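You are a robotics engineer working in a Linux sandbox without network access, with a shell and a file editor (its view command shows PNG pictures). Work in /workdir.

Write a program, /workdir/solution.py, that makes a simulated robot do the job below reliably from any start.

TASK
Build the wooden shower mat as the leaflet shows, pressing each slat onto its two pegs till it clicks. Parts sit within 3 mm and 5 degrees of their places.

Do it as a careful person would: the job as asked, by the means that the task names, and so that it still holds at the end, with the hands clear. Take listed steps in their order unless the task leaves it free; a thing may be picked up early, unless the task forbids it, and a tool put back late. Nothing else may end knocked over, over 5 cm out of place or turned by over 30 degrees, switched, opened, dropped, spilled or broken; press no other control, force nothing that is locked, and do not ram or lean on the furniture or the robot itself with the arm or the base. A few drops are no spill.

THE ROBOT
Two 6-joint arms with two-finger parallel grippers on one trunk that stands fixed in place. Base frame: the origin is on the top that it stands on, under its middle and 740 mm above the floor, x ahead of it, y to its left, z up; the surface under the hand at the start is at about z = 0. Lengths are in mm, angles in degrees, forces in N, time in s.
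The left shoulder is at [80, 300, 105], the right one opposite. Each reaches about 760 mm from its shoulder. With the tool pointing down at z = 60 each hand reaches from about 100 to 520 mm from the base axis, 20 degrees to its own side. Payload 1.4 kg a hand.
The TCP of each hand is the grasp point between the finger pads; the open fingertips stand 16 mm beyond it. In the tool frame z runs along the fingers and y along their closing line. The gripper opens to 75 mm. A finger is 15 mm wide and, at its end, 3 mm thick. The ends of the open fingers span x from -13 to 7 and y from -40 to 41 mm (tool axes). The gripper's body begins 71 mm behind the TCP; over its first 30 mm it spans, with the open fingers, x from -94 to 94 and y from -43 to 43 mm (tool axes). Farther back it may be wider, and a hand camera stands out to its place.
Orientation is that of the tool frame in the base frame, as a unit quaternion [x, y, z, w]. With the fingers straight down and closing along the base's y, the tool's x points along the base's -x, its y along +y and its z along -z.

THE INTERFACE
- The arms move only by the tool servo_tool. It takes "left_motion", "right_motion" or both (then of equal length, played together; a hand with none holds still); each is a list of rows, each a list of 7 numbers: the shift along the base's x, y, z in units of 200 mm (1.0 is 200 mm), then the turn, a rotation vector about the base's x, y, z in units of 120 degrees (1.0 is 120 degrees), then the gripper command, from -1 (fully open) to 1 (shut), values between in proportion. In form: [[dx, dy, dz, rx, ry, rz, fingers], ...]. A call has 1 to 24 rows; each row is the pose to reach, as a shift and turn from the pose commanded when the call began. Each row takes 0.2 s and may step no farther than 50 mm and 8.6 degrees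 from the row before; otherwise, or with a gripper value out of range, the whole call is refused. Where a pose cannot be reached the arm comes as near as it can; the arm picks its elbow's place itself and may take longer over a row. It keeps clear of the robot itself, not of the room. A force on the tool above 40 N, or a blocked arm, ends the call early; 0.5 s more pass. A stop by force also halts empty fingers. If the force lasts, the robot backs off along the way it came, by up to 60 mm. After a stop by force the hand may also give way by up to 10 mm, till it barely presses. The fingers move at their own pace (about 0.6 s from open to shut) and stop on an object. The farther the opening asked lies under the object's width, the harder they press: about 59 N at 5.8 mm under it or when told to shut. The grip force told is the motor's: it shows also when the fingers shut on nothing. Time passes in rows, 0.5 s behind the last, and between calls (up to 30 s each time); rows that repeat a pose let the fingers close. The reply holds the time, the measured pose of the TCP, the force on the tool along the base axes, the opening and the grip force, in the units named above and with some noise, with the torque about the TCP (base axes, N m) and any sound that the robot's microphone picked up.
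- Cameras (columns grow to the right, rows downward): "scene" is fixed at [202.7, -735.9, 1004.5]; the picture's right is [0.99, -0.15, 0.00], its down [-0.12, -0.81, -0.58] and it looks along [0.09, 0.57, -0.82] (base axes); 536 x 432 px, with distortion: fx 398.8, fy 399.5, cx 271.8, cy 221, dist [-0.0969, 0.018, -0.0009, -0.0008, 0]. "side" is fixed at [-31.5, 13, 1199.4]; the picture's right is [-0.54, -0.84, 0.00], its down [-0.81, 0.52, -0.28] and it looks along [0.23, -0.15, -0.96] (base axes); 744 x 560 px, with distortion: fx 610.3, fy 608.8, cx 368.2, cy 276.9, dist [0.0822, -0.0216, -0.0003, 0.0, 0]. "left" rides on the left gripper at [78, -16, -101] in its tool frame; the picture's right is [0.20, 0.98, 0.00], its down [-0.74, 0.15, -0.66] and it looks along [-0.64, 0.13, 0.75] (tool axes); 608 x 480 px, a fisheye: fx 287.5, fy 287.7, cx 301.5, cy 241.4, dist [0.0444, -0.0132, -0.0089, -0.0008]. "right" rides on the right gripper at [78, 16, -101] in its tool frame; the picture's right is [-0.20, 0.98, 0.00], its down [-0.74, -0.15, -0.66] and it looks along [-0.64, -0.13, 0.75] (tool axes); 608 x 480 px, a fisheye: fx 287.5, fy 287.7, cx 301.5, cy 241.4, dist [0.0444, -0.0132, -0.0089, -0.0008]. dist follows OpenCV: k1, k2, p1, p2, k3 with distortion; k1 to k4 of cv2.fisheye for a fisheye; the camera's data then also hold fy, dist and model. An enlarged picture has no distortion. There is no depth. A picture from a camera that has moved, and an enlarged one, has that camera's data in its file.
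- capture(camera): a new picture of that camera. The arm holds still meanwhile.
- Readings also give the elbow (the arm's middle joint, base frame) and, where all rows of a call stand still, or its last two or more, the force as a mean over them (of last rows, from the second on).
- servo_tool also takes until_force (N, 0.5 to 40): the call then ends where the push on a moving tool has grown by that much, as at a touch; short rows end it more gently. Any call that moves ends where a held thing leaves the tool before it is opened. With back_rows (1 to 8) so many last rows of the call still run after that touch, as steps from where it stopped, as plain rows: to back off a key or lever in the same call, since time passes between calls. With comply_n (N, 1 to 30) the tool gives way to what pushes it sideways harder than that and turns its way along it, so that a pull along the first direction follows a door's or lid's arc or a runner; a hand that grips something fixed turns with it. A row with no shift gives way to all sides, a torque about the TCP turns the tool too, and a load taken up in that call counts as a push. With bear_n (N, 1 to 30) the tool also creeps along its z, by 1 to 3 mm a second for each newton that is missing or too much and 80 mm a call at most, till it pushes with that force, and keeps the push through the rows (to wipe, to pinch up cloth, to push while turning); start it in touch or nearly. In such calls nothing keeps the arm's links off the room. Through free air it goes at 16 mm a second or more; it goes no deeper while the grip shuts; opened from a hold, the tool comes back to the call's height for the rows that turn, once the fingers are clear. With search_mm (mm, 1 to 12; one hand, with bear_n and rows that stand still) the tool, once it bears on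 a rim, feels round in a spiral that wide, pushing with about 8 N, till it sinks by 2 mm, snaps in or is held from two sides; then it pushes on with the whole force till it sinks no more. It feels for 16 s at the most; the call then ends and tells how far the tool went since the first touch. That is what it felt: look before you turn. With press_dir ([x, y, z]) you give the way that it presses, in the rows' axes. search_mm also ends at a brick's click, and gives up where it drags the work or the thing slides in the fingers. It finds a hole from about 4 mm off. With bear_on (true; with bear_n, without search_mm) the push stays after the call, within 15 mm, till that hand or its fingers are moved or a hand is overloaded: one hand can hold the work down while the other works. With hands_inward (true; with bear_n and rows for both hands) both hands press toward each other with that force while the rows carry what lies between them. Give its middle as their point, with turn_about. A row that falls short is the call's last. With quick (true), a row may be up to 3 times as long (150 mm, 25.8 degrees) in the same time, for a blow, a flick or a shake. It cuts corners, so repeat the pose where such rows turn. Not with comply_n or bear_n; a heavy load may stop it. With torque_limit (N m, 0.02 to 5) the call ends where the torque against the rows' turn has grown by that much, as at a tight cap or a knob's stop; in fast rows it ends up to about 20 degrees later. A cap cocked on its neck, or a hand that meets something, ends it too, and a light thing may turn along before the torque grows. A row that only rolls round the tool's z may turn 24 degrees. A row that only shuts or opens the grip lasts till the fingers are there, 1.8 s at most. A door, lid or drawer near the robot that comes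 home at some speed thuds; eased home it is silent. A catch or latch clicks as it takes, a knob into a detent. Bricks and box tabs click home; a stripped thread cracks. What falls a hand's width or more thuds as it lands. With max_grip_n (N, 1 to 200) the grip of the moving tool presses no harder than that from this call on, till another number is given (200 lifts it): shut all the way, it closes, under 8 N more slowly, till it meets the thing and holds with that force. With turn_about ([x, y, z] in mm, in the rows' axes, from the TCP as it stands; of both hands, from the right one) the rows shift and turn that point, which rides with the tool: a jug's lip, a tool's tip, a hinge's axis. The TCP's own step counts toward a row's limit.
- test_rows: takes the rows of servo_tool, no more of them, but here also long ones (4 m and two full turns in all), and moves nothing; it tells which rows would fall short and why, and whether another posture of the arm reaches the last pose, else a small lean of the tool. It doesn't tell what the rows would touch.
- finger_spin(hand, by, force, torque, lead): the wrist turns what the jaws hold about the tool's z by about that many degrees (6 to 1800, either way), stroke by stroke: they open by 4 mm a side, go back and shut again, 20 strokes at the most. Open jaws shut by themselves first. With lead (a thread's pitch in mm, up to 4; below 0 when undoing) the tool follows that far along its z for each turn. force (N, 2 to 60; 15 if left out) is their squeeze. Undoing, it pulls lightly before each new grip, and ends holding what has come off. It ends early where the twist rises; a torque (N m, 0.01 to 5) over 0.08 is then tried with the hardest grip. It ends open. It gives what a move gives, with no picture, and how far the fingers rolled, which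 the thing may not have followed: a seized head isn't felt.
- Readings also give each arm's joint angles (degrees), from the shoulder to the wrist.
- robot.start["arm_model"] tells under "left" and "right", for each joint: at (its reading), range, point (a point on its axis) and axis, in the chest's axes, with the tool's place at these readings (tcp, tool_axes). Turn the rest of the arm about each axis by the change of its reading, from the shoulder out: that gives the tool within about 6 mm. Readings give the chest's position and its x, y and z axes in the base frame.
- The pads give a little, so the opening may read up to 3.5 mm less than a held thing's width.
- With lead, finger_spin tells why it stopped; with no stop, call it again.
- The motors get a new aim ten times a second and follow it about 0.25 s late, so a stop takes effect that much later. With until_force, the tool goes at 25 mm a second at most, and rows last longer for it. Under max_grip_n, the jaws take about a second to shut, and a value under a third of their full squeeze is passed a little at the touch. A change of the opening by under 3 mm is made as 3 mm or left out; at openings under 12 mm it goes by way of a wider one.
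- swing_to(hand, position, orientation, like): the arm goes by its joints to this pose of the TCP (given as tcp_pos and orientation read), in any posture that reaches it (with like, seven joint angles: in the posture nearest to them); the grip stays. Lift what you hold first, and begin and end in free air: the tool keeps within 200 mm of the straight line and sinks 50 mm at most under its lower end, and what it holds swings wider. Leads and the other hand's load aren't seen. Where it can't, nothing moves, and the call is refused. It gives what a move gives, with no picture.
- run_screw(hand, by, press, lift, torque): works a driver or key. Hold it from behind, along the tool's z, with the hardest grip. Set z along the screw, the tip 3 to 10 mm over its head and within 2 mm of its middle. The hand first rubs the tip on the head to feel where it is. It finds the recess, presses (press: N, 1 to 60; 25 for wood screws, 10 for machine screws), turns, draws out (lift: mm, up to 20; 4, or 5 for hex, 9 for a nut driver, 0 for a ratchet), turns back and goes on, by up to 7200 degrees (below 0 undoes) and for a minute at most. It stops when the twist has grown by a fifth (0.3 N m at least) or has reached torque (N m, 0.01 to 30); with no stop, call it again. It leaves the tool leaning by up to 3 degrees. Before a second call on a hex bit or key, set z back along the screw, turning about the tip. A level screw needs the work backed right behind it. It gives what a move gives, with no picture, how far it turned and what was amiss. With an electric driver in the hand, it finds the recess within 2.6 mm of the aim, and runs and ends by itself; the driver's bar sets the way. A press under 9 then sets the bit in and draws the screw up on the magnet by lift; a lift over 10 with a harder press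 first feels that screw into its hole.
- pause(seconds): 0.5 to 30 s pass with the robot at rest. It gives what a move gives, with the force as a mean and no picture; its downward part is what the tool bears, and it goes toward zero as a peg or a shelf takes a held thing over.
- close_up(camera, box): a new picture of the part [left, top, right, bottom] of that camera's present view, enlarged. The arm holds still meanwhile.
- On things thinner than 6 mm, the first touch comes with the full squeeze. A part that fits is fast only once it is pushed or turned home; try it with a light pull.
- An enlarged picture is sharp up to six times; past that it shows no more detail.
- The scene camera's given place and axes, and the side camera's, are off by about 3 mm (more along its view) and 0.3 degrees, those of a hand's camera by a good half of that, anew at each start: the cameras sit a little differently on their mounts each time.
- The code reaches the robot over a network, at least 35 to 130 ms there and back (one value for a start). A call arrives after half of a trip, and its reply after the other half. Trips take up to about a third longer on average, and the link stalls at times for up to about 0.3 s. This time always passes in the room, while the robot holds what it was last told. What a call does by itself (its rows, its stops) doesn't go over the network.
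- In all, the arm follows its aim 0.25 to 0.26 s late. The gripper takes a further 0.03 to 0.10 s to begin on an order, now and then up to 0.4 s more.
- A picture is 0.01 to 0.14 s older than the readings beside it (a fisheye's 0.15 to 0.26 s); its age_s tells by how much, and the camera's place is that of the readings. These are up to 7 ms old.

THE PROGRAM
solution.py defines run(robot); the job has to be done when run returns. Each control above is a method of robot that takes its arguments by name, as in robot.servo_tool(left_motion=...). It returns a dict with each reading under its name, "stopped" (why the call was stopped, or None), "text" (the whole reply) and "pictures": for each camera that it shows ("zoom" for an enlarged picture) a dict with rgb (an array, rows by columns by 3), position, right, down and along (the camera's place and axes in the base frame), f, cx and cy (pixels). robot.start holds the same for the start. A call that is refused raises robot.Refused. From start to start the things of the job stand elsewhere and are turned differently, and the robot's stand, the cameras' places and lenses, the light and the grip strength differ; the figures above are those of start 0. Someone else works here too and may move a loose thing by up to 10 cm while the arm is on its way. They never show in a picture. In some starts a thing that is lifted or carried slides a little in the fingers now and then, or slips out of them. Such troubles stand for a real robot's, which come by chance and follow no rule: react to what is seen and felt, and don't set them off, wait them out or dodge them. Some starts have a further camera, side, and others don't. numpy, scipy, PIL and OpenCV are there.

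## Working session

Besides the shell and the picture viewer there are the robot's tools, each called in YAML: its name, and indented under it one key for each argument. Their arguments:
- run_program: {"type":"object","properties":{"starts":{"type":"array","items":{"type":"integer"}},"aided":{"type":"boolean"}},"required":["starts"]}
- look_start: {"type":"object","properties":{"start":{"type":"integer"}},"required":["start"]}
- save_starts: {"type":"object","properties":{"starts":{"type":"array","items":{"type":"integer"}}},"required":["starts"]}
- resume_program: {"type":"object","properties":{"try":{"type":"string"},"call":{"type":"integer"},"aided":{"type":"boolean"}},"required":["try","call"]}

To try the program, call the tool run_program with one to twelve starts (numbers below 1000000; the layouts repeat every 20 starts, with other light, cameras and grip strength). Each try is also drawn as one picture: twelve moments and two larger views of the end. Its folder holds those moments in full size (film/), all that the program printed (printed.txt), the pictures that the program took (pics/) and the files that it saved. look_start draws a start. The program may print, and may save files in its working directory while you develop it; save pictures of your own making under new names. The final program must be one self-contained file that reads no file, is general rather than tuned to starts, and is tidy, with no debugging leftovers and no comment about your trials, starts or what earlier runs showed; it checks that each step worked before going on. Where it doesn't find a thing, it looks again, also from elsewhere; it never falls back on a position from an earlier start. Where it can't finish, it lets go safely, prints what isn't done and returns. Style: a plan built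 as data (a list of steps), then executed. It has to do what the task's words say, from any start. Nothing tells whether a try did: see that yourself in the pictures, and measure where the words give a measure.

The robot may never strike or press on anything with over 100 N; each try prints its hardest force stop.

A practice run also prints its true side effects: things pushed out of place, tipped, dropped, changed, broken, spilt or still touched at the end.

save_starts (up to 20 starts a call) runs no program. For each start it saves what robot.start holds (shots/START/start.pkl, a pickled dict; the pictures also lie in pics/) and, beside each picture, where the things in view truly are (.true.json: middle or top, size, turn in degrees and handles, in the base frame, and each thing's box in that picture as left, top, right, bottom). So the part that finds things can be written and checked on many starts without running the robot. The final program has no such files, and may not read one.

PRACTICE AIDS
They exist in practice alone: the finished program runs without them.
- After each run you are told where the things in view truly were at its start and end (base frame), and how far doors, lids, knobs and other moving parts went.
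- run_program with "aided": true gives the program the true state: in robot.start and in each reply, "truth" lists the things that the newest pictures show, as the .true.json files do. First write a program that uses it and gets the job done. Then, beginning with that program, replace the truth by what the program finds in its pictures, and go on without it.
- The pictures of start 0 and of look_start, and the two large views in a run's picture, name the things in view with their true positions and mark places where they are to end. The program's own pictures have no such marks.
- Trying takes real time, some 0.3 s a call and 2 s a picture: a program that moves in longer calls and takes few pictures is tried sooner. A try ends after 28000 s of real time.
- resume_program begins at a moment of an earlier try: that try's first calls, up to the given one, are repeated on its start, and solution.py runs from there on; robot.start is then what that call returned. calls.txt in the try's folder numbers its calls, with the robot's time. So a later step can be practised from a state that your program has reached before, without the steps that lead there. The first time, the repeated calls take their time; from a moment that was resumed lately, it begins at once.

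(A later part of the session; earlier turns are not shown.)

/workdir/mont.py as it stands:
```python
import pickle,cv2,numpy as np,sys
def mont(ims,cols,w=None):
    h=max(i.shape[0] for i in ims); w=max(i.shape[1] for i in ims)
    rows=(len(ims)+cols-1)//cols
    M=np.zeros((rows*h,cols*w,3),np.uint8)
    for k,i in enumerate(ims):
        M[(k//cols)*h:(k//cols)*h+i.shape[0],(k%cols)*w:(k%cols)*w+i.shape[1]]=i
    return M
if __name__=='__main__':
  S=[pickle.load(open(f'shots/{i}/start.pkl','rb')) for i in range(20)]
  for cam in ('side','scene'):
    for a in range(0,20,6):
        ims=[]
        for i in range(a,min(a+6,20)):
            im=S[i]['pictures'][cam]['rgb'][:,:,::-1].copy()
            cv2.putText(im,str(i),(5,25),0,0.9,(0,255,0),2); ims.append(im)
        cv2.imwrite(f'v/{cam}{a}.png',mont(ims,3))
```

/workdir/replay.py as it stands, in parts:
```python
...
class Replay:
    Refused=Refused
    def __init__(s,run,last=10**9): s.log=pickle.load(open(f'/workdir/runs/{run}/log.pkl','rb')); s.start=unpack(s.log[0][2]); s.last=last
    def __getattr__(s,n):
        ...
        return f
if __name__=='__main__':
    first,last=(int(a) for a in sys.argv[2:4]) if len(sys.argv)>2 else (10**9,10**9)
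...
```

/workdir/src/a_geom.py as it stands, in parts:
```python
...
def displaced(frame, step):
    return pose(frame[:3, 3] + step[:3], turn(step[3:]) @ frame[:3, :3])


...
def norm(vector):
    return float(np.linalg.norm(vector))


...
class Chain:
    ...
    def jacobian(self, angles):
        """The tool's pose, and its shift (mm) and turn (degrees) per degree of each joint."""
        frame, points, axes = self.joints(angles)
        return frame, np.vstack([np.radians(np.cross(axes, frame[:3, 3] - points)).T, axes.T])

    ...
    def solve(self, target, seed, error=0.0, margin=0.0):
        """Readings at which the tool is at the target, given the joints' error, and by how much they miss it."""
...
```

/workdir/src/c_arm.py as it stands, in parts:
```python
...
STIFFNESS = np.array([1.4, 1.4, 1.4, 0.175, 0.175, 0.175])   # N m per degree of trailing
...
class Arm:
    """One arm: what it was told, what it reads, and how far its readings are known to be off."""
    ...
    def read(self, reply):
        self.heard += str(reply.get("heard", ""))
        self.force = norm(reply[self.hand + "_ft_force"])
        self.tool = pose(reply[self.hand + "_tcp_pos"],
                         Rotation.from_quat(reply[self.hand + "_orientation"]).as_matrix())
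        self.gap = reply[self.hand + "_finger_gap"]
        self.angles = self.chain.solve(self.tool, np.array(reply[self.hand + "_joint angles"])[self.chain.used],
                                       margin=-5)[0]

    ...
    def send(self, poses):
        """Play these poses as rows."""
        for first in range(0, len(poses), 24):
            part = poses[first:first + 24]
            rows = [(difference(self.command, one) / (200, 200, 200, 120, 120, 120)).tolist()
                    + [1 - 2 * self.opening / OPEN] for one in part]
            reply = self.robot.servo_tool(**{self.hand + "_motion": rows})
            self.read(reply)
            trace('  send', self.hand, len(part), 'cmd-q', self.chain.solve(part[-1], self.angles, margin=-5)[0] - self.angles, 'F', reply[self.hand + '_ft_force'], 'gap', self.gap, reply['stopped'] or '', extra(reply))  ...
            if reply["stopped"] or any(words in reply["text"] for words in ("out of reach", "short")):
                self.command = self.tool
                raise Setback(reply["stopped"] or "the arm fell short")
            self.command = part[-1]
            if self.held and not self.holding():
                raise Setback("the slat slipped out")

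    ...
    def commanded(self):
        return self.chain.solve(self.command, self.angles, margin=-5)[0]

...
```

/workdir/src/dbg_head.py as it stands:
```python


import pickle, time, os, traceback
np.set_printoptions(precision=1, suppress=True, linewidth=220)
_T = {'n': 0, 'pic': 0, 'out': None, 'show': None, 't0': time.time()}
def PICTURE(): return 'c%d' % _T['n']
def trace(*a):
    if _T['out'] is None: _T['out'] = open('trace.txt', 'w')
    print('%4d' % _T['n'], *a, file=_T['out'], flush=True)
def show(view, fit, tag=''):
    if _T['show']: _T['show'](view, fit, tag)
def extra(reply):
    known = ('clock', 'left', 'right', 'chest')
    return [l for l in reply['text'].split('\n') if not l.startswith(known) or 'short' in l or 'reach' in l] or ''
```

```bash
cd /workdir; ls runs/011_start0; sed -n 1,90p runs/011_start0/trace.txt | cut -c1-230
```

```text
calls.txt
film
film.png
log.pkl
pics
printed.txt
solution.py
trace.txt
   1   send left 23 cmd-q [-0.7 -1.   0.4 -0.7  0.  -0.9] F [3.2, 7.8, 3.3] gap 75.0  
   2   send right 23 cmd-q [-0.4 -0.9 -0.1 -0.5 -0.6 -0.9] F [3.5, -6.4, 3.1] gap 75.0  
   5 grid by scene (array([369.6, -39.7,   0. ]), np.float64(0.31693691448447103))
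   8 grid by side (array([368.1, -44.2,   0. ]), np.float64(-0.0064853594987824585))
   8   loose b 452,172,19 y1 t2 e297 | b 288,248,19 y1 t3 e315 | c 250,169,19 y165 t1 e249 | c 458,382,19 y31 t1 e202 | o 496,280,19 y2 t1 e340 | o 246,354,20 y49 t1 e248
   8   loose b 236,-483,17 y173 t39 e137 | b 428,-368,19 y75 t1 e301 | b 452,172,19 y1 t2 e297 | b 288,248,19 y1 t3 e315 | c 289,-335,21 y0 t1 e294 | c 452,-258,21 y180 t0 e302 | c 250,169,19 y165 t1 e249 | c 458,382,19 y31 t1 e20
   8   loose b 236,-483,17 y173 t39 e137 | b 428,-368,19 y75 t1 e301 | b 452,172,19 y1 t2 e297 | b 288,248,19 y1 t3 e315 | c 289,-335,21 y0 t1 e294 | c 452,-258,21 y180 t0 e302 | c 250,169,19 y165 t1 e249 | c 458,382,19 y31 t1 e20
   9   send left 24 cmd-q [ 0.1  0.7 -0.8 -0.9  1.1  0.8] F [-9.7, 2.9, -3.4] gap 75.0  
  10   send left 9 cmd-q [ 0.   1.6 -1.5 -0.7  0.9  0.7] F [-6.5, 5.9, -3.1] gap 75.0  
  11   look left c11 2010 0.9 [ 0.  14.  -1.   2.7  1.5  1.3] spread [0.2 0.1 0.1 0.  0.1 0. ] 
  12   send left 24 cmd-q [-0.4 -1.9  1.2  0.7 -1.1 -0.7] F [6.8, 5.0, 3.5] gap 75.0  
  13   send left 9 cmd-q [-0.  -1.1  0.3  1.1 -0.8 -0.7] F [3.5, 7.3, 2.5] gap 75.0  
  14   send right 24 cmd-q [ 0.7  0.6 -0.6 -1.2  0.9 -0.6] F [-8.2, -2.6, -3.3] gap 75.0  
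  15   send right 7 cmd-q [ 0.7  0.7 -0.3 -1.6  0.9 -0.4] F [-5.9, -5.0, -2.9] gap 75.0  
  16   look right c16 2111 0.93 [-1.9 -1.4 -3.3 -0.8  1.3  0.2] spread [0.2 0.1 0.1 0.  0.1 0. ] 
  17   send right 11 cmd-q [-0.2  1.3 -1.  -1.2  0.8  1.3] F [-8.7, 0.3, -2.2] gap 75.0  
  18   look right c18 932 0.93 [-1.   2.7  2.6  0.6  0.5  1. ] spread [0.2 0.1 0.1 0.  0.1 0.1] 
  18   loose b 236,-483,17 y173 t39 e137 | b 427,-369,19 y76 t1 e77 | b 452,172,19 y1 t2 e297 | b 288,248,19 y1 t3 e315 | c 289,-335,21 y0 t1 e294 | c 443,-258,22 y0 t0 e97 | c 250,169,19 y165 t1 e249 | c 458,382,19 y31 t1 e202 | 
  18 grasp right (0, 15) 58 0.8 [ 443.  -258.3   21.6] middle []
  19   send right 4 cmd-q [-0.1  1.2 -0.9 -1.2  0.9  1.1] F [-9.7, -0.3, -2.9] gap 58.0  
  20   send right 10 cmd-q [ 0.4 -1.7  0.4 -0.9  0.9  0.8] F [10.1, -0.2, 1.3] gap 58.0  
  21   look right c21 656 0.85 [-0.3 -2.1 -1.9  0.1  0.2 -0.4] spread [0.1 0.1 0.1 0.  0.1 0.1] 
  21   track 126 0.75 [-0.   0.1 -1.1  0.3  0.2  0.1] spread [4.  0.2 0.7 1.9 0.7 0.2]
  21 at 20 [-4.  -2.  -5.6 -0.3  1.  -0.5]
  22   send right 5 cmd-q [ 0.4 -1.6 -1.1  1.  -0.9 -0.8] F [0.5, -0.9, -5.2] gap 58.0  
  23   look right c23 658 0.84 [ 1.6 -0.7  0.5 -0.3 -0.5 -0.4] spread [0.1 0.1 0.1 0.  0.1 0.1] 
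  23   track 127 0.75 [ 0.   0.   0.  -0.   0.1 -0. ] spread [4.  0.2 0.7 1.9 0.7 0.2]
  23 at 20 [ 1.2 -0.7 -1.8 -0.3 -0.3 -0.3]
  24   send right 8 cmd-q [ 0.1  1.7  0.3 -1.  -1.1 -0.7] F [-0.6, 0.3, 3.3] gap 58.0  
  25   look right c25 627 0.85 [-0.   1.4  1.8  0.  -0.   0.3] spread [0.1 0.1 0.1 0.  0.1 0.1] 
  25   track 124 0.74 [-0.   0.  -0.6  0.2  0.2  0.1] spread [4.  0.2 0.6 1.9 0.6 0.2]
  25 at 0 [-3.5 -0.1  1.4 -0.4  0.2  0.2]
  26   send right 4 cmd-q [ 0.2  1.6  0.4 -1.  -0.8 -0.6] F [-0.2, 0.5, 5.0] gap 39.1  
  27   send right 7 cmd-q [ 0.4 -2.2 -1.2  1.1  0.9  0. ] F [0.2, -0.8, -4.8] gap 39.1  
  28   send right 13 cmd-q [ 0.2  1.4 -1.1  1.   1.   1.2] F [-12.2, -10.5, -6.1] gap 39.1  
  29   look right c29 1177 0.92 [ 3.4  0.5 -0.9 -0.  -0.6  0.6] spread [0.1 0.1 0.1 0.  0.1 0. ] 
  29   held 49 1.0 [-8.  -0.3  0.2 -0.  -1.  -0.1] spread [0.4 0.6 2.8 0.9 3.  0.5]
  30   send right 10 cmd-q [ 0.5 -2.2  0.4 -1.  -1.2  0.8] F [9.1, 4.6, 0.3] gap 39.1  
  31   look right c31 1130 0.94 [-0.5 -3.6 -2.  -0.9  0.4 -0.6] spread [0.1 0.1 0.1 0.  0.1 0. ] 
  31   held 80 0.96 [-0.1  0.4 -0.   0.1  0.3 -0.1] spread [0.3 0.4 1.1 0.9 1.1 0.4]
  31 steer 24 [ -3.1  -6.9 -11.9  -2.2   1.8  -0.7]
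  32   send right 7 cmd-q [ 0.5 -2.6  1.  -1.3 -1.2 -0.9] F [12.7, 8.9, 2.1] gap 39.1  
  33   look right c33 1139 0.93 [-0.5 -0.  -0.4 -0.   0.2 -0.2] spread [0.1 0.1 0.1 0.  0.1 0. ] 
  33   held 79 0.98 [-0.1 -0.2  0.2 -0.  -0.1 -0.1] spread [0.3 0.4 1.1 0.9 1.1 0.4]
  33 steer 24 [ -2.4  -3.2 -10.9  -1.2   1.3  -0.2]
  34   send right 7 cmd-q [ 0.2 -2.5 -0.2 -1.2 -0.8 -0.8] F [5.3, 4.2, -2.3] gap 39.1  
  35   look right c35 1152 0.93 [ 0.1  1.   0.3  0.1 -0.2  0.2] spread [0.1 0.1 0.1 0.  0.1 0. ] 
  35   held 76 1.0 [ 0.3 -0.   0.2 -0.  -0.1  0.1] spread [0.3 0.4 1.2 0.9 1.2 0.4]
  35 steer 24 [ 1.5  0.7 -5.5 -0.2  0.4 -0. ]
  36   send right 4 cmd-q [ 0.  -2.5  1.5 -1.3 -0.  -0. ] F [10.8, 9.0, 2.1] gap 39.1  
  37   look right c37 1103 0.93 [0.  0.7 0.8 0.2 0.  0.1] spread [0.1 0.1 0.1 0.  0.1 0. ] 
  37   held 80 0.96 [ 0.1 -0.1  0.1 -0.  -0.   0. ] spread [0.3 0.4 1.1 0.9 1.1 0.4]
  37 steer 14 [-0.5 -0.1 -6.3 -0.4  0.8  0. ]
  38   send right 5 cmd-q [ 0.1 -2.3  0.9 -0.7  1.1 -0. ] F [6.9, 5.5, -0.5] gap 39.1  
  39   look right c39 1097 0.94 [-0.2  0.4 -0.4  0.1  0.   0.1] spread [0.1 0.1 0.1 0.  0.1 0. ] 
  39   held 83 0.98 [-0.  -0.  -0.4  0.1  0.  -0. ] spread [0.3 0.4 1.1 0.9 1.1 0.4]
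  39 steer 14 [-0.8 -0.2 -8.2 -0.3  0.9 -0. ]
  40   send right 5 cmd-q [-0.  -2.2 -0.2  1.1  1.   0.1] F [-0.7, -0.8, -4.9] gap 39.1  
  41   look right c41 1090 0.94 [ 0.3  0.3 -0.2  0.  -0.1 -0. ] spread [0.1 0.1 0.1 0.  0.1 0. ] 
  41   held 80 0.95 [-0.  -0.  -0.1  0.   0.   0. ] spread [0.3 0.4 1.1 0.9 1.1 0.4]
  41 steer 14 [-0.9 -0.1 -7.9 -0.4  0.7  0.1]
  42   send right 6 cmd-q [ 0.  -2.2 -0.9  0.9  1.  -0.1] F [7.0, 4.4, -1.9] gap 39.1  
  43   look right c43 1075 0.92 [-0.6 -0.2 -0.5 -0.1  0.1  0.1] spread [0.1 0.1 0.1 0.  0.1 0. ] 
  43   held 79 0.96 [-0.2  0.   0.3 -0.  -0.1 -0.1] spread [0.3 0.4 1.1 0.9 1.1 0.4]
  43 steer 14 [-0.7 -0.1 -6.8 -0.4  0.7  0.1]
  44   send right 5 cmd-q [ 0.  -2.2 -0.1  1.   0.9  0.1] F [0.9, 1.4, -3.2] gap 39.1  
  45   look right c45 1092 0.93 [-0.1  0.5  0.6  0.  -0.1  0. ] spread [0.1 0.1 0.1 0.  0.1 0. ] 
  45   held 80 0.96 [ 0.   0.2  0.1  0.   0.1 -0. ] spread [0.3 0.4 1.1 0.9 1.1 0.4]
  45 steer 14 [-0.6 -0.1 -6.5 -0.5  0.7  0.1]
  46   send right 5 cmd-q [ 0.  -1.2  1.2 -1.1  0.2  0.1] F [10.8, 8.4, 3.4] gap 39.1  
  47   send right 4 cmd-q [-0.1 -0.1  1.9 -0.6  0.2  0. ] F [8.9, 6.4, 7.2] gap 39.1  
  48   look right c48 1039 0.93 [ 0.2 -0.6  1.1 -0.  -0.1  0. ] spread [0.1 0.1 0.1 0.  0.1 0. ] 
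  48   held 81 0.99 [-0.3 -0.2 -0.3  0.1 -0.2  0.1] spread [0.3 0.4 1.1 0.9 1.1 0.4]
  48 on pegs [-0.1  0.2  1.9  0.  -0.2  0. ] 
  49   send right 7 cmd-q [-0.1  3.7  2.2  0.9  0.2  0. ] F [-0.9, 0.2, 10.4] gap 39.1  
  50   send right 4 cmd-q [-0.1  4.8  3.   1.1  0.2  0.1] F [0.4, 0.1, 14.3] gap 39.1  
  51   send right 4 cmd-q [-0.1  6.   3.4  1.6  0.3  0.1] F [-0.1, 1.0, 17.5] gap 39.1  ['heard: snap']
  51 pressed 24 snap
  52   send right 8 cmd-q [-0.   0.1 -0.2  0.1  0.2 -0. ] F [-3.3, -0.8, -0.4] gap 39.1  
  53   send right 4 cmd-q [ 0.   0.1 -0.2  0.1  0.2  0. ] F [-1.1, 0.0, -0.2] gap 46.2  
  54   send right 5 cmd-q [-0.1  1.4 -1.2  1.1 -0.  -0.9] F [-10.6, -7.9, -3.1] gap 46.2  
  55   send right 5 cmd-q [ 0.   1.4 -0.8  0.8 -0.2 -0.1] F [-12.4, -8.3, -4.2] gap 46.2  
  56   look right c56 1297 0.92 [ 0.1  1.4  1.9  0.  -0.3  0.1] spread [0.1 0.1 0.1 0.  0.1 0. ] 
  56 inspect 161 1.0 [-1.4  0.4  3.5 -0.7 -0.9 -0. ]
  56 DONE Step(colour='cream', quarter=0, across=26)
  57   send right 24 cmd-q [-0.8 -1.1  0.5  1.2 -1.3 -1.3] F [5.9, -5.1, 2.1] gap 46.2  
  58   send right 8 cmd-q [-0.6 -1.5  1.   1.  -0.9 -0.9] F [3.3, -6.3, 2.5] gap 46.2  
  59   send left 24 cmd-q [ 0.4  0.8  0.6 -0.8 -0.1  1.2] F [0.0, 0.8, 4.1] gap 75.0  
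  60   send left 6 cmd-q [ 0.1  0.6  0.8 -0.8 -0.2  0.7] F [0.8, 0.6, 3.5] gap 75.0  
  61   look left c61 1552 0.87 [ 2.3  2.3 -0.6 -0.1 -0.2  0.2] spread [0.1 0.1 0.2 0.  0.1 0. ] 
```

View /workdir/runs/011_start0/film.png

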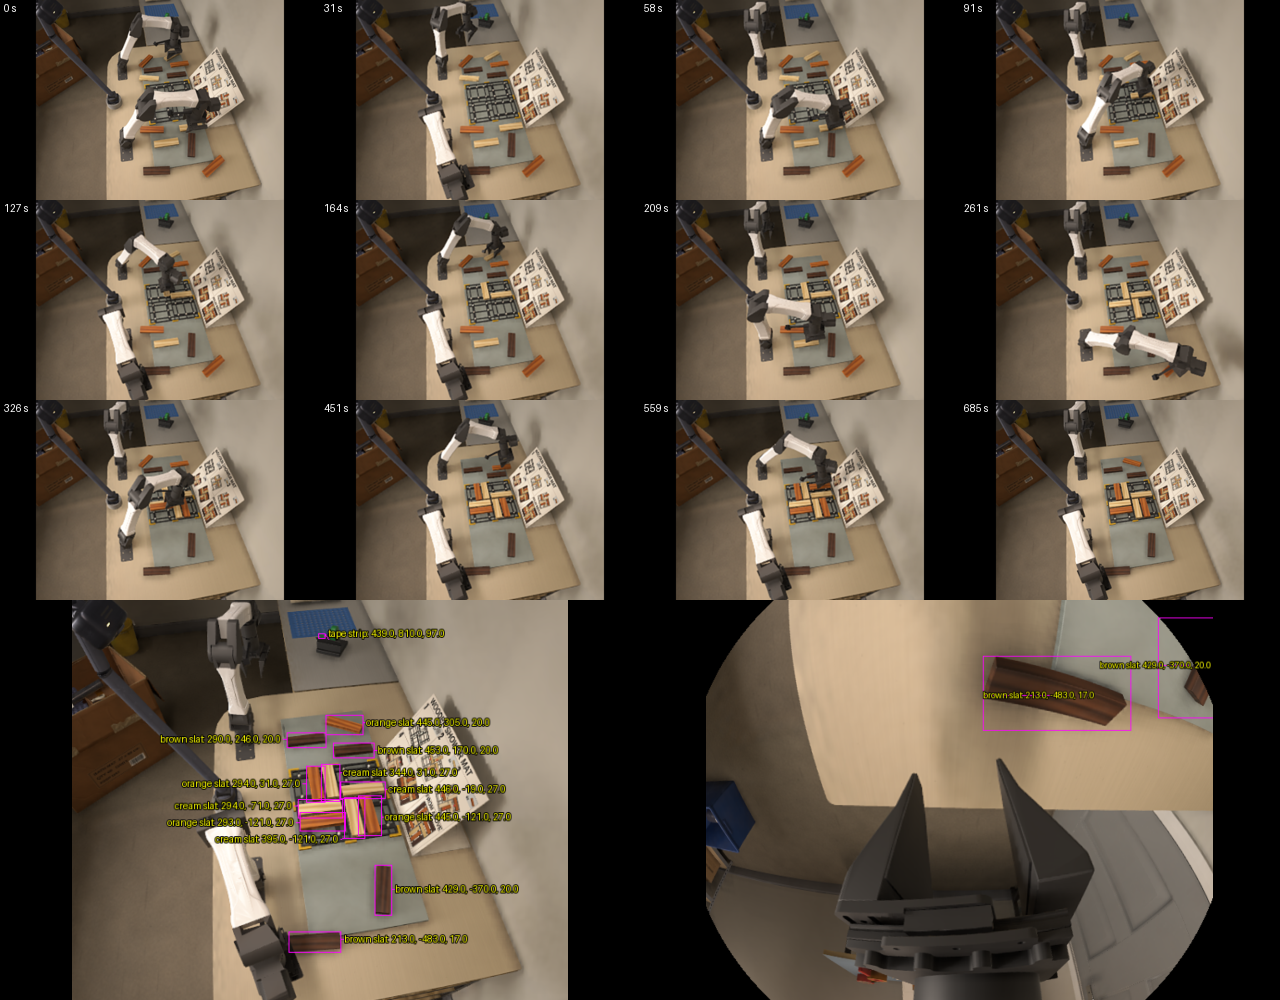

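```bash
cd /workdir && tail -1 runs/011_start0/trace.txt; ls -la --time-style=full-iso runs/011_start0 | head -12; sed -n '91,$p' runs/011_start0/trace.txt | grep -E "grasp|SETBACK|DONE|inspect|pressed|on pegs|gone|NOT PLACED| at |steer" | cut -c1-130 | awk '{printf "%s\n",$0}' | head -170
```

```text
 504 real 939 cpu 63
total 83220
drwxr-xr-x  4 agent agent     4096 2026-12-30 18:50:56.930444564 +0000 .
drwxr-xr-x 21 agent agent     4096 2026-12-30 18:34:56.258404044 +0000 ..
-rw-r--r--  1 agent agent    10848 1970-01-01 00:00:00.000000000 +0000 calls.txt
drwxr-xr-x  2 agent agent     4096 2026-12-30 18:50:56.890444562 +0000 film
-rw-r--r--  1 agent agent  1224386 1970-01-01 00:00:00.000000000 +0000 film.png
-rw-r--r--  1 agent agent 83790952 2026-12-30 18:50:36.094443685 +0000 log.pkl
drwxr-xr-x  2 agent agent    20480 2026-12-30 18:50:32.692493538 +0000 pics
-rw-r--r--  1 agent agent      679 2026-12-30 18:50:35.936683949 +0000 printed.txt
-rw-r--r--  1 agent agent    68441 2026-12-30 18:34:56.264879553 +0000 solution.py
-rw-r--r--  1 agent agent    73502 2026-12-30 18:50:35.936683949 +0000 trace.txt
  61 grasp left (0, 0) 58 1.0 [248.6 169.7  21.7] middle []
  64 at 20 [ 2.   0.1 -1.3  0.5 -0.2 -0.2]
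  66 at 0 [ 2.1 -0.5 -0.3  0.3 -0.7 -0.2]
  73 steer 24 [-2.4  0.6 -0.7  0.7  0.4  0. ]
  75 steer 14 [-0.1  0.2 -1.1 -0.1 -0.   0.1]
  78 on pegs [ 0.6  0.3  2.  -0.2 -0.4 -0. ] 
  82 pressed 27 snap
  87 inspect 157 1.0 [-0.1  0.   1.6  1.3 -0.5  0.2]
  87 DONE Step(colour='cream', quarter=1, across=26)
  90 grasp left (0, 8) 58 0.8 [456.2 381.2  20. ] middle [-3.7]
  93 at 20 [ 0.6 -0.6  2.5 -0.1  0.6  0.6]
  95 at 0 [-3.3  2.4 -1.9  1.2  0.7  0.1]
 101 steer 24 [-1.9  0.9 -0.4  0.4 -0.2  0.4]
 103 steer 14 [ 1.2  3.  -0.2  0.4  0.1  0.5]
 105 steer 14 [ 1.1  2.  -0.7  0.   0.1  0.4]
 107 steer 14 [-1.9 -0.5 -1.4 -0.1  0.3 -0.2]
 109 steer 14 [-1.8 -0.1 -0.2 -0.1  0.1 -0.2]
 111 steer 14 [-1.  -0.2  0.3  0.  -0.1 -0.2]
 114 on pegs [ 0.1  0.6  1.  -0.   0.1  0.1] 
 116 pressed 20 snap
 121 inspect 154 1.0 [-0.6 -0.   1.3  0.4  0.4  0.2]
 121 DONE Step(colour='cream', quarter=2, across=26)
 125 grasp right (0, 0) 58 0.9 [ 288.8 -334.7   21.2] middle [-0.3]
 128 at 20 [-2.5  0.7 -0.8  0.4  1.   0.1]
 130 at 0 [-4.   0.3  0.1 -0.   1.5 -0.1]
 137 steer 24 [-3.9 -2.9 -0.7 -0.7  0.7  0.3]
 139 steer 24 [-1.2 -0.3 -2.2 -0.8  0.5  0.2]
 141 steer 14 [-2.2  0.7 -2.3  0.   0.4  0.2]
 143 steer 14 [-0.1  1.9 -1.1  0.3  0.   0.1]
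 145 steer 14 [ 0.1  1.  -0.6 -0.2 -0.3  0. ]
 148 on pegs [-0.9  0.4  2.4 -0.2 -0.8 -0.2] 
 150 pressed 20 snap
 155 inspect 99 0.84 [-0.1 -0.3  2.2 -0.4 -0.1 -0.5]
 155 DONE Step(colour='cream', quarter=3, across=26)
 157 grasp right (-26, 22) 58 8.8 [ 519.1 -504.    12.1] middle [-0.3 -0. ]
 160 at 20 [ 0.3 -1.4 -1.4  0.2 -0.5 -0. ]
 162 at 0 [-3.6  4.9 -5.9  1.9  0.8 -0.4]
 164 at 0 [ 0.2 -1.5 -1.2  0.  -0.1 -0.1]
 170 steer 24 [-3.5 -4.2 -0.6 -1.1  0.1  0.3]
 172 steer 24 [-2.4 -2.9 -2.3 -1.  -0.   0. ]
 174 steer 14 [-3.7 -0.9 -1.1 -1.3  0.7 -0.1]
 176 steer 14 [-4.4 -0.3 -4.2 -0.7  0.9 -0.7]
 178 steer 14 [ 0.9  1.4 -0.8  0.  -0.2  0.2]
 180 steer 14 [ 0.2 -0.3 -1.6 -0.1  0.   0. ]
 183 on pegs [-0.5  0.1  2.1 -0.2 -0.7 -0.2] 
 186 pressed 24 snap
 191 inspect 123 0.83 [ 0.1 -0.8  1.2  0.  -0.2 -0.3]
 191 DONE Step(colour='orange', quarter=3, across=76)
 194 grasp right (26, -8) 58 5.0 [ 219.3 -238.6   20.3] middle [-0.3 -0.  -0.1]
 197 at 20 [-3.2 -1.5  1.4 -1.1  1.  -0.6]
 199 at 0 [-2.8 -0.5 -0.4 -0.8  0.7 -0.2]
 205 steer 24 [-2.3 -2.5 -0.4 -0.8  1.3 -0.4]
 207 steer 14 [-1.2 -1.4 -1.2 -0.3 -0.2 -0.1]
 209 steer 14 [ 1.3 -0.2 -1.4  0.2  0.2  0.3]
 211 steer 14 [-2.6 -2.6 -3.  -0.2 -0.6  0.3]
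 213 steer 14 [ 1.5  0.8 -1.5  0.3  0.8  0. ]
 215 steer 14 [-2.3 -2.6 -3.1 -0.4 -0.1 -0.1]
 218 on pegs [-2.2 -3.1  9.8 -0.4  0.1  0.3] 
 220 on pegs [-2.3 -3.2  9.8 -0.3  0.2  0.4] 
 223 steer 24 [ 3.1  0.4 -3.3  0.3  0.7 -0.3]
 225 steer 14 [-0.8 -2.1 -1.5 -0.5 -0.   0.1]
 227 steer 14 [ 1.3 -0.9 -2.1 -0.2  0.6 -0.1]
 229 steer 14 [-1.8 -0.8 -2.8 -0.5 -0.7  0.4]
 231 steer 14 [ 0.8  1.5 -2.9 -0.1 -0.1  0.1]
 233 steer 14 [ 1.   1.4 -2.8  0.   0.   0.1]
 236 on pegs [ 0.3  0.5  1.6  0.2  0.7 -0.1] 
 237 pressed 16 snap
 242 inspect 132 0.94 [-0.   0.6  2.7 -0.4 -0.3 -0. ]
 242 DONE Step(colour='orange', quarter=2, across=76)
 246 grasp left (13, 0) 58 3.8 [244.6 354.8  18.3] middle [-3.7 -3.6]
 249 at 20 [-0.5 -2.   0.1  0.5  1.2 -0.1]
 251 at 0 [-1.7 -0.7 -1.8  0.7  1.  -0. ]
 258 steer 24 [-3.2  2.2 -2.4  0.7  0.9  0. ]
 260 steer 14 [-0.1 -1.   2.3 -0.4 -0.1 -0.4]
 263 on pegs [-0.8 -0.   2.8  0.4 -0.2  0.5] 
 267 pressed 27 snap
 272 inspect 150 0.99 [ 0.1  0.4  1.9 -0.  -0.   0.4]
 272 DONE Step(colour='orange', quarter=1, across=76)
 275 grasp left (0, 15) 58 1.3 [496.6 279.9  19.7] middle [-3.7 -3.6 -3.6]
 278 at 20 [ 2.6 -1.6 -0.2  0.1 -0.5  0.3]
 280 at 0 [ 1.8  1.5  0.3 -0.  -0.4 -0.1]
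 283 SETBACK stopped in row 6 (left hand): the held thing left the tool; the commanded pose is now the measured one
 288 grasp left (-13, 15) 58 1.8 [511.3 243.1  18.7] middle [-3.7 -3.6 -3.6]
 291 at 20 [-0.1  0.4 10.8 -1.  -1.8 -0.7]
 293 at 20 [ 0.4  1.1 10.6 -1.  -1.8 -0.7]
 295 at 20 [ 0.   1.3 10.8 -0.8 -1.9 -0.7]
 297 at 20 [-1.3 -0.7  9.5 -0.3 -1.8 -1. ]
 299 at 20 [-1.5 -0.1  9.9 -0.4 -1.6 -0.9]
 299 SETBACK the fingers did not get round the slat
 304 grasp left (0, 22) 58 2.1 [505.1 242.9  19.9] middle [-3.7 -3.6 -3.6]
 307 at 20 [-2.   0.7  1.9 -0.  -0.4 -0.9]
 309 at 0 [-3.5  0.5  5.9 -0.2 -0.8 -0.9]
 311 at 0 [-3.5  0.4  5.6  0.  -0.9 -0.9]
 313 at 0 [-3.5  1.1  5.7 -0.1 -0.8 -0.8]
 315 at 0 [-3.   0.9  6.1 -0.1 -0.8 -0.9]
 317 at 0 [-3.   0.7  5.8 -0.2 -0.9 -0.8]
 317 SETBACK the fingers did not get round the slat
 322 grasp left (13, 15) 58 1.7 [505.  243.   20.1] middle [-3.7 -3.6 -3.6]
 325 at 20 [ 4.1 -3.   7.8  0.4  0.5 -0.6]
 327 at 20 [ 2.3 -3.1  7.5  0.4  0.8 -0.7]
 329 at 20 [ 2.9 -1.2  7.5  0.3  0.7 -1. ]
 331 at 20 [ 3.4 -1.4  6.8  0.3  0.7 -0.9]
 333 at 20 [ 3.4 -1.4  6.8  0.2  0.7 -0.9]
 333 SETBACK the fingers did not get round the slat
 338 grasp left (-13, 8) 58 1.3 [504.8 243.1  20.3] middle [-3.7 -3.6 -3.6]
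 341 at 20 [-5.2  1.4  2.  -0.1  0.3 -0.9]
 343 at 20 [-3.4  1.1  1.7 -0.3 -0.1 -1. ]
 345 at 0 [-3.4  1.6  0.4 -0.2 -0.1 -1. ]
 351 steer 24 [-6.1  1.5 -6.4  1.1  3.  -0.9]
 353 steer 24 [-2.   3.2 -1.7  0.3 -0.3 -0.7]
 355 steer 14 [ 4.6 -1.   7.2 -0.5 -2.1 -0.8]
 357 steer 14 [ 1.1  1.7  3.9 -0.  -1.1 -0.8]
 359 steer 14 [ 0.   1.7  3.2 -0.1 -0.9 -0.7]
 361 steer 14 [-1.1  2.5  3.  -0.  -0.6 -0.7]
 363 steer 14 [-2.7  3.7  1.1  0.2 -0.3 -0.7]
 366 on pegs [-5.   5.5 10.   0.2  0.2 -0.7] 
 368 on pegs [-5.   5.4 10.3  0.1 -0.1 -0.7] 
 371 steer 24 [-1.9 -1.4  9.5 -0.8 -1.2 -1.2]
 373 steer 24 [-2.6  0.1  8.4 -0.5 -1.  -1.1]
 375 steer 24 [-2.5  0.1  8.3 -0.6 -1.  -1. ]
 377 steer 14 [-3.1  2.4  3.1 -0.1 -0.6 -0.6]
 379 steer 14 [-2.8  2.2  3.4 -0.2 -0.9 -0.6]
 381 steer 14 [-0.4  0.3  8.6 -0.7 -1.3 -0.7]
 383 steer 14 [-2.   1.5  9.1 -0.5 -1.  -0.7]
 385 steer 14 [-3.8  2.9  7.  -0.1 -0.6 -0.7]
 388 on pegs [-5.4  4.5 10.4  0.1 -0.1 -0.5] 
 390 on pegs [-5.3  4.4 10.4 -0.1 -0.2 -0.6] 
 393 steer 24 [-1.8  0.3  9.1 -1.1 -1.4 -0.8]
 395 steer 24 [-1.   2.9  9.8 -0.2 -1.8 -0.7]
 397 steer 24 [-1.1  2.8  7.9  0.1 -1.4 -0.7]
 399 steer 14 [-2.5  3.3  4.9  0.  -0.9 -0.5]
 401 steer 14 [-0.5  1.8  7.3 -0.4 -1.2 -0.5]
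 403 steer 14 [-0.5  1.8  7.4 -0.4 -1.4 -0.5]
 405 steer 14 [-0.8  2.   6.9 -0.5 -1.4 -0.6]
 407 steer 14 [-1.6  2.3  6.9 -0.4 -1.  -0.6]
 410 on pegs [-5.   5.2 10.4 -0.  -0.1 -0.5] 
 412 on pegs [-4.9  5.2 10.5 -0.1 -0.2 -0.5] 
 415 steer 24 [-1.8 -0.3  9.1 -0.9 -1.5 -0.9]
 417 steer 24 [-2.9  0.7  8.4 -0.4 -0.8 -0.9]
 419 steer 24 [-3.3  0.8  8.3 -0.5 -0.6 -0.9]
 421 steer 14 [-2.2  2.8  3.4 -0.  -0.8 -0.4]
 423 steer 14 [-1.6  2.7  2.9 -0.  -0.8 -0.3]
 425 steer 14 [-1.6  2.7  2.9 -0.  -0.7 -0.3]
 427 steer 14 [-2.1  3.   2.3  0.  -0.7 -0.3]
 429 steer 14 [-3.9  4.4 -0.7  0.3 -0.  -0.3]
 432 on pegs [-4.6  5.1 10.5  0.1 -0.3 -0.4] 
 434 on pegs [-4.6  5.  10.4 -0.  -0.1 -0.4] 
 435 SETBACK the slat did not go onto its pegs
 439 steer 8 [-4.   1.1 -1.3 -1.6  1.1 -0.8]
 444 inspect 164 0.99 [-4.6  0.3 -1.3  0.7  0.6 -0.7]
 446 grasp left (0, 8) 58 1.0 [443.4 307.4  19.1] middle [-3.7 -3.6 -3.6]
 449 at 20 [ 3.5  0.1  9.8  0.9  0.7 -0.8]
 451 at 20 [ 3.4 -0.4  6.1  1.   0.9 -0.7]
 453 at 20 [ 1.4  0.6  6.2  1.   1.2 -0.9]
 455 at 20 [ 0.3 -0.6  6.2  1.1  1.3 -1. ]
 457 at 20 [ 2.9  1.5  0.6  1.5  0.6 -1. ]
 459 at 0 [ 2.7  1.   6.3  0.5  1.  -1. ]
 461 at 0 [ 1.6  0.5  6.1 -0.1  1.2 -1.1]
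 463 at 0 [ 1.2  0.6  7.  -0.3  1.3 -1.1]
 465 at 0 [ 0.7  0.   8.3 -0.3  1.1 -1.1]
 467 at 0 [ 0.9  0.3  8.3 -0.2  1.1 -1.1]
 467 SETBACK the fingers did not get round the slat
 472 grasp left (-13, 22) 58 2.8 [444.1 307.2  19.3] middle [-3.7 -3.6 -3.6]
 475 at 20 [ 1.4  1.5  9.3  0.7  1.3 -1. ]
 477 at 20 [ 2.6  2.   5.9  0.9  1.1 -1.1]
 479 at 20 [ 1.   1.   6.   0.9  1.4 -1.1]
 481 at 20 [ 0.6  0.7  5.9  0.6  1.4 -1.1]
 483 at 20 [-0.2  0.7  6.1  0.7  1.4 -0.9]
 483 SETBACK the fingers did not get round the slat
 488 grasp left (13, 22) 58 2.9 [444.1 307.1  19.2] middle [-3.7 -3.6 -3.6]
```

```bash
cd /workdir && awk '$1>=279 && $1<=312' runs/011_start0/trace.txt | cut -c1-250; cat > fr.py <<'E'
from dev import *
import types
def sends(run):
    log=pickle.load(open(f'runs/{run}/log.pkl','rb')); st=log[0][2]; rb=types.SimpleNamespace(start=st)
    A={h:Arm(rb,h) for h in('left','right')}; out=[]
    for i,(n,k,r) in enumerate(log):
        if n!='servo_tool' or isinstance(r,str): continue
        h=[x for x in k if x.endswith('motion')][0].split('_')[0]; a=A[h]; q0=a.angles; c0=a.commanded()
        rows=np.array(k[h+'_motion']); P=[displaced(a.command,x[:6]*(200,200,200,120,120,120)) for x in rows]
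        a.read(r); C=np.array([a.chain.solve(p,a.angles,margin=-5)[0] for p in P[-4:]]); a.command=a.tool if r['stopped'] else P[-1]
        out.append(dict(i=i,h=h,q0=q0,q=a.angles,c0=c0,c=C[-1],C=C,n=len(rows),gap=a.gap,F=r[h+'_ft_force'],nxt=log[i+1][0] if i+1<len(log) else '',tool=a.tool,stop=r['stopped'],P=P))
    return out,A
if __name__=='__main__':
    import matplotlib; matplotlib.use('Agg'); import matplotlib.pyplot as plt
    S,A=sends(sys.argv[1]); S=[s for s in S if s['nxt']=='capture' and s['i']<283 and s['F'][2]<6.5]
    fig,ax=plt.subplots(2,6,figsize=(22,10))
    for r,h in enumerate(('left','right')):
      for j in range(6):
        for s in S:
            if s['h']!=h: continue
            reach=norm(s['tool'][:2,3]-A[h].chain.points[0,:2]); mv=s['q'][j]-s['q0'][j]
            ax[r,j].plot(reach,s['c'][j]-s['q'][j],'^' if mv>0.15 else 'v' if mv<-0.15 else '.',color='r' if s['gap']<42 else 'b')
        ax[r,j].grid(); ax[r,j].set_title(f'{h} j{j+1}')
    plt.tight_layout(); plt.savefig('v/fr.png',dpi=80)
E
python -c "import matplotlib" && python fr.py 011_start0
```

```text
 279   send left 8 cmd-q [ 0.3  1.4  0.8 -1.1  0.1 -0. ] F [1.3, 1.0, 3.7] gap 58.3  
 280   look left c280 251 0.98 [ 0.3  0.3  0.2  0.2 -0.1  0.1] spread [0.3 0.1 0.1 0.1 0.2 0.1] 
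 280   track 175 1.0 [ 0.3  0.1 -0.3  0.  -0.2  0.1] spread [0.4 0.1 0.3 1.1 0.3 0.1]
 280 at 0 [ 1.8  1.5  0.3 -0.  -0.4 -0.1]
 281   send left 4 cmd-q [ 0.2  1.5  0.6 -0.9 -0.  -0.2] F [2.6, 0.7, 6.0] gap 39.1  
 282   send left 7 cmd-q [ 0.  -1.9 -1.6  1.1 -0.9 -0.8] F [0.9, 0.4, -5.7] gap 39.1  
 283   send left 12 cmd-q [ 22.3   8.7 -15.3   8.6   5.4  21.6] F [10.9, -2.3, 2.4] gap 0.0 stopped in row 6 (left hand): the held thing left the tool; the commanded pose is now the measured one ['stopped in row 6 (left hand): the held thing left the
 283 SETBACK stopped in row 6 (left hand): the held thing left the tool; the commanded pose is now the measured one
 284   send left 4 cmd-q [ 0.1  0.  -0.  -0.1 -0.1  0.4] F [11.2, -3.1, 2.5] gap 49.9  
 285   send left 3 cmd-q [ 0.1  0.  -1.6  1.3  0.1  0.2] F [1.9, -0.3, -3.1] gap 49.9  
 286   look left c286 425 0.88 [-0.1 -4.7 -1.6  0.6 -0.2  0.2] spread [0.8 0.2 0.2 0.1 0.3 0.1] 
 286   loose b 236,-483,17 y173 t39 e137 | b 428,-365,17 y75 t1 e166 | b 447,171,18 y0 t0 e104 | b 289,249,18 y180 t1 e102 | o 506,243,18 y0 t1 e155
 287   send left 5 cmd-q [ 0.2 -0.2  0.3 -0.8 -0.6 -0.1] F [12.4, -1.2, 2.3] gap 49.9  
 288   look left c288 395 0.9 [-0.6 -0.2 -1.   0.6  0.7  0.5] spread [0.6 0.2 0.2 0.1 0.2 0.1] 
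 288   loose b 236,-483,17 y173 t39 e137 | b 428,-365,17 y75 t1 e166 | b 468,171,16 y0 t0 e95 | b 289,249,18 y180 t1 e102 | o 511,243,19 y1 t3 e110
 288 grasp left (-13, 15) 58 1.8 [511.3 243.1  18.7] middle [-3.7 -3.6 -3.6]
 289   send left 4 cmd-q [ 0.2 -0.1  0.1 -0.6 -0.4  0.1] F [11.2, -2.2, 2.7] gap 57.9  
 290   send left 11 cmd-q [ 0.2  3.8 -3.   2.  -0.7  1.3] F [-12.0, 0.6, -3.3] gap 57.9  
 291   look left c291 398 0.92 [ 2.4 -1.6  2.2 -0.3 -0.4 -0.7] spread [0.4 0.2 0.2 0.1 0.2 0.1] 
 291   track 169 0.86 [-0.3 -0.1  0.1  0.4 -0.1 -0.4] spread [0.5 0.2 0.6 1.4 0.4 0.2]
 291 at 20 [-0.1  0.4 10.8 -1.  -1.8 -0.7]
 292   send left 6 cmd-q [ 0.5  3.4 -1.9  1.6  1.3  1.6] F [-8.4, 1.8, -1.3] gap 57.9  
 293   look left c293 399 0.93 [ 0.3  1.4 -0.  -0.3 -0.   0.1] spread [0.4 0.2 0.2 0.1 0.2 0.1] 
 293   track 176 0.9 [-0.1 -0.   0.   0.3 -0.  -0. ] spread [0.5 0.2 0.6 1.4 0.4 0.2]
 293 at 20 [ 0.4  1.1 10.6 -1.  -1.8 -0.7]
 294   send left 6 cmd-q [ 0.6  3.5 -2.2  2.   1.4  1.7] F [-9.8, 2.1, -2.0] gap 57.9  
 295   look left c295 397 0.93 [-0.2  0.5  0.4 -0.1 -0.   0.1] spread [0.4 0.2 0.2 0.1 0.2 0.1] 
 295   track 178 0.91 [ 0.  -0.   0.   0.2 -0.   0. ] spread [0.4 0.2 0.6 1.4 0.4 0.2]
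 295 at 20 [ 0.   1.3 10.8 -0.8 -1.9 -0.7]
 296   send left 6 cmd-q [ 0.5  3.6 -2.5  2.   1.4  1.8] F [-10.7, 3.0, -1.8] gap 57.9  
 297   look left c297 395 0.92 [-0.1 -0.5 -0.3  0.2 -0.1 -0. ] spread [0.4 0.2 0.2 0.1 0.2 0.1] 
 297   track 176 0.9 [ 0.1 -0.  -0.   0.  -0.   0. ] spread [0.5 0.2 0.6 1.3 0.4 0.2]
 297 at 20 [-1.3 -0.7  9.5 -0.3 -1.8 -1. ]
 298   send left 5 cmd-q [ 0.2  3.6 -2.6  1.9  1.3  1.7] F [-13.1, 2.6, -3.0] gap 57.9  
 299   look left c299 402 0.93 [ 0.1 -1.6  0.2  0.  -0.  -0.2] spread [0.4 0.2 0.2 0.1 0.2 0.1] 
 299   track 174 0.89 [ 0.   0.  -0.1  0.1 -0.1  0. ] spread [0.5 0.2 0.6 1.4 0.4 0.2]
 299 at 20 [-1.5 -0.1  9.9 -0.4 -1.6 -0.9]
 299 SETBACK the fingers did not get round the slat
 300   send left 4 cmd-q [ 0.2  3.6 -2.5  1.8  1.3  1.7] F [-11.6, 2.4, -3.0] gap 57.9  
 301   send left 5 cmd-q [ 0.1  0.3 -1.4  1.4  0.1  0.3] F [-3.4, -0.4, -5.7] gap 57.9  
 302   look left c302 424 0.91 [ 0.7 -1.  -1.6  0.1 -0.1  0.1] spread [0.6 0.2 0.2 0.1 0.3 0.1] 
 302   loose b 236,-483,17 y173 t39 e137 | b 428,-365,17 y75 t1 e166 | b 467,171,16 y0 t0 e92 | b 289,249,18 y180 t1 e102 | o 505,243,20 y0 t1 e179
 303   send left 6 cmd-q [ 0.6 -0.1 -0.2 -0.4  1.5  1.8] F [12.5, -0.2, 2.9] gap 57.9  
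 304   look left c304 419 0.97 [-0.6 -1.  -1.5  0.   1.  -0.1] spread [0.4 0.2 0.2 0.1 0.2 0.1] 
 304   loose b 236,-483,17 y173 t39 e137 | b 428,-365,17 y75 t1 e166 | b 466,171,17 y0 t0 e86 | b 289,249,18 y180 t1 e102 | o 505,243,20 y0 t1 e182
 304 grasp left (0, 22) 58 2.1 [505.1 242.9  19.9] middle [-3.7 -3.6 -3.6]
 305   send left 4 cmd-q [ 0.5  0.  -0.5  0.   1.3  1.8] F [12.6, -0.3, 2.4] gap 57.9  
 306   send left 11 cmd-q [-0.1  2.1 -0.2 -0.3  1.3  1.8] F [3.7, -1.3, 3.0] gap 57.9  
 307   look left c307 351 0.96 [ 0.8 -1.9  1.4  0.1 -0.6 -0.3] spread [0.3 0.1 0.1 0.1 0.2 0.1] 
 307   track 186 1.0 [ 0.5  0.1 -0.5  0.1 -0.4 -0. ] spread [0.3 0.1 0.4 1.2 0.3 0.1]
 307 at 20 [-2.   0.7  1.9 -0.  -0.4 -0.9]
 308   send left 9 cmd-q [-0.   3.1 -0.7 -0.1  1.3  1.7] F [1.0, 1.3, 3.2] gap 57.9  
 309   look left c309 288 0.96 [ 0.3  0.6  0.4 -0.1 -0.1  0.1] spread [0.3 0.1 0.1 0.1 0.2 0.1] 
 309   track 176 1.0 [ 0.3  0.1 -0.3  0.  -0.1 -0. ] spread [0.5 0.1 0.3 1.1 0.3 0.1]
 309 at 0 [-3.5  0.5  5.9 -0.2 -0.8 -0.9]
 310   send left 4 cmd-q [ 0.1  3.2 -2.6  1.6  1.2  1.7] F [-8.0, 1.1, -1.6] gap 57.9  
 311   look left c311 289 0.98 [ 0.4 -0.3 -0.4  0.  -0.  -0. ] spread [0.4 0.1 0.1 0.1 0.2 0.1] 
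 311   track 176 1.0 [ 0.3  0.  -0.1 -0.1 -0.  -0. ] spread [0.5 0.1 0.3 1.1 0.3 0.1]
 311 at 0 [-3.5  0.4  5.6  0.  -0.9 -0.9]
 312   send left 4 cmd-q [ 0.1  3.2 -2.6  1.6  1.1  1.7] F [-7.4, 1.6, -1.7] gap 57.9  Traceback (most recent call last):
  File "<string>", line 1, in <module>
    import matplotlib
ModuleNotFoundError: No module named 'matplotlib'
```

```bash
cd /workdir && cat > fr2.py <<'E'
exec(open('fr.py').read().split("if __name__")[0])
S,A=sends(sys.argv[1]); log=pickle.load(open(f'runs/{sys.argv[1]}/log.pkl','rb'))
for s in S:
    r=log[s['i']][2]; W=np.r_[r[s['h']+'_ft_force'],r[s['h']+'_ft_torque']]; J=A[s['h']].chain.jacobian(s['q'])[1]
    s['tau']=np.degrees(J[:3]).T@W[:3]/1000+J[3:].T@W[3:]; s['d']=s['c']-s['q']
for h in('left','right'):
  for name,sel in (('empty',lambda s:s['gap']>42 and s['i']<283),('held',lambda s:s['gap']<42 and s['i']<283),('after',lambda s:s['i']>283 and s['gap']>42)):
    R=[s for s in S if s['h']==h and sel(s)]
    if len(R)<5: continue
    X=np.array([s['tau'] for s in R]); D=np.array([s['d'] for s in R]); e=D+X/STIFFNESS
    print(h,name,len(R),'slope',np.array([np.polyfit(D[:,j],X[:,j],1)[0] for j in range(6)]),'mean',e.mean(0),'sd',e.std(0))
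print('trailing by reach: moving + / moving -')
for h in('left','right'):
  R=[s for s in S if s['h']==h and s['nxt']=='capture' and s['i']<283 and s['F'][2]<6.5 and s['n']>3]
  for j in range(6):
    line=f'{h[0]} j{j+1} '
    for lo,hi in((0,260),(260,360),(360,440),(440,600)):
      for sg in(1,-1):
        d=[s['d'][j] for s in R if lo<=norm(s['tool'][:2,3]-A[h].chain.points[0,:2])<hi and sg*(s['q'][j]-s['q0'][j])>0.3 and sg*s['d'][j]>0]
        line+=f' {np.mean(d):5.2f}±{np.std(d):.2f}({len(d):2d})' if d else ' '*15
      line+=' |'
    print(line)
E
python fr2.py 011_start0
```

```text
left empty 35 slope [-0.53 -0.02 -1.73  0.09 -0.   -0.11] mean [ 0.01 -0.15 -0.04 -0.89 -0.14  0.06] sd [0.28 1.47 0.93 9.2  1.11 0.73]
left held 42 slope [-1.17 -1.05 -1.35  0.08 -0.13 -0.19] mean [-0.09  0.65  0.34  3.3   0.14 -0.36] sd [0.2  1.2  0.88 8.11 1.   1.06]
left after 71 slope [-0.33  0.13 -1.5   0.65  0.01 -0.07] mean [ 0.51  2.52 -0.4   5.05  1.63  1.54] sd [ 0.37  1.71  1.03 10.42  1.22  0.75]
right empty 38 slope [-0.62  0.01 -1.78  0.    0.03 -0.11] mean [-0.06  0.04 -0.09  0.46 -0.05 -0.07] sd [0.38 1.57 1.13 9.88 1.45 1.19]
right held 69 slope [-0.97 -0.67 -1.56  0.18 -0.13 -0.13] mean [-0.06 -0.1  -0.15 -1.01 -0.01  0.21] sd [ 0.24  1.7   1.01 10.07  1.1   1.19]
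trailing by reach: moving + / moving -
l j1   0.50±0.41( 3) -0.29±0.00( 1) |  0.01±0.00( 1)                |  0.25±0.03( 5) -0.26±0.05( 3) |  0.33±0.00( 1) -0.30±0.13( 3) |
l j2   0.69±0.29( 5) -1.14±0.00( 1) |  1.56±0.00( 1)                |  1.25±0.29( 4) -2.25±0.00( 1) |  1.27±0.01( 2)                |
l j3   0.98±0.23( 6)                |                -1.51±0.00( 1) |  0.94±0.36( 9) -1.16±0.32( 4) |  0.90±0.10( 2) -1.47±0.00( 1) |
l j4                 -1.12±0.21( 6) |                -0.73±0.00( 1) |  1.08±0.25( 4) -1.10±0.29( 9) |  1.07±0.00( 1) -1.04±0.21( 3) |
l j5   0.98±0.05( 3)                |  0.92±0.00( 1)                |  0.87±0.05( 6) -0.83±0.00( 1) |  0.81±0.00( 1) -0.90±0.00( 1) |
l j6   1.00±0.48( 3) -0.65±0.00( 1) |  0.66±0.00( 1)                |  0.64±0.33( 2) -0.88±0.10( 5) |  0.96±0.00( 1) -1.01±0.05( 2) |
r j1   0.18±0.00( 2) -0.54±0.27( 3) |  0.46±0.22( 3) -0.15±0.00( 1) |  0.35±0.07( 3) -0.17±0.00( 1) |  0.40±0.18( 2)                |
r j2   1.08±0.11( 4) -1.07±0.00( 1) |  1.10±0.26( 4) -2.18±0.00( 1) |  1.31±0.27( 7) -1.40±0.25( 3) |  1.55±0.16( 4) -1.94±0.69( 3) |
r j3   0.82±0.19( 6)                |  0.80±0.29( 4) -0.71±0.32( 5) |  0.61±0.22( 7) -1.14±0.28( 7) |  0.83±0.42( 5) -0.80±0.50( 5) |
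r j4   1.02±0.00( 1) -1.38±0.17( 5) |  1.24±0.20( 4) -1.10±0.29( 4) |  1.24±0.34( 3) -1.13±0.19(11) |  1.12±0.28( 3) -1.14±0.50( 7) |
r j5   0.99±0.08( 2) -1.02±0.04( 2) |  0.71±0.11( 2) -0.94±0.16( 3) |  0.87±0.08( 3) -1.10±0.22( 5) |  1.00±0.00( 2) -1.08±0.17( 4) |
r j6   0.86±0.00( 1) -1.12±0.11( 3) |  0.94±0.08( 4) -0.61±0.25( 2) |  0.87±0.26( 4) -0.76±0.04( 3) |  1.00±0.17( 2) -0.72±0.13( 3) |
```

```bash
cd /workdir && python replay.py 011_start0 18 56 && ls v/r && python - <<'E'
import cv2,numpy as np
ims=[cv2.imread(f'v/r/{n}.png')[:700,150:1066] for n in ('21s','29h','37h','56i')]
cv2.imwrite('v/a.png',np.vstack([np.hstack(ims[:2]),np.hstack(ims[2:])]))
E
```

```text
end
18.png
21.png
21s.png
23.png
23s.png
25.png
25s.png
29.png
29h.png
31.png
31h.png
33.png
33h.png
35.png
35h.png
37.png
37h.png
39.png
39h.png
41.png
41h.png
43.png
43h.png
45.png
45h.png
48.png
48h.png
56.png
56i.png
```

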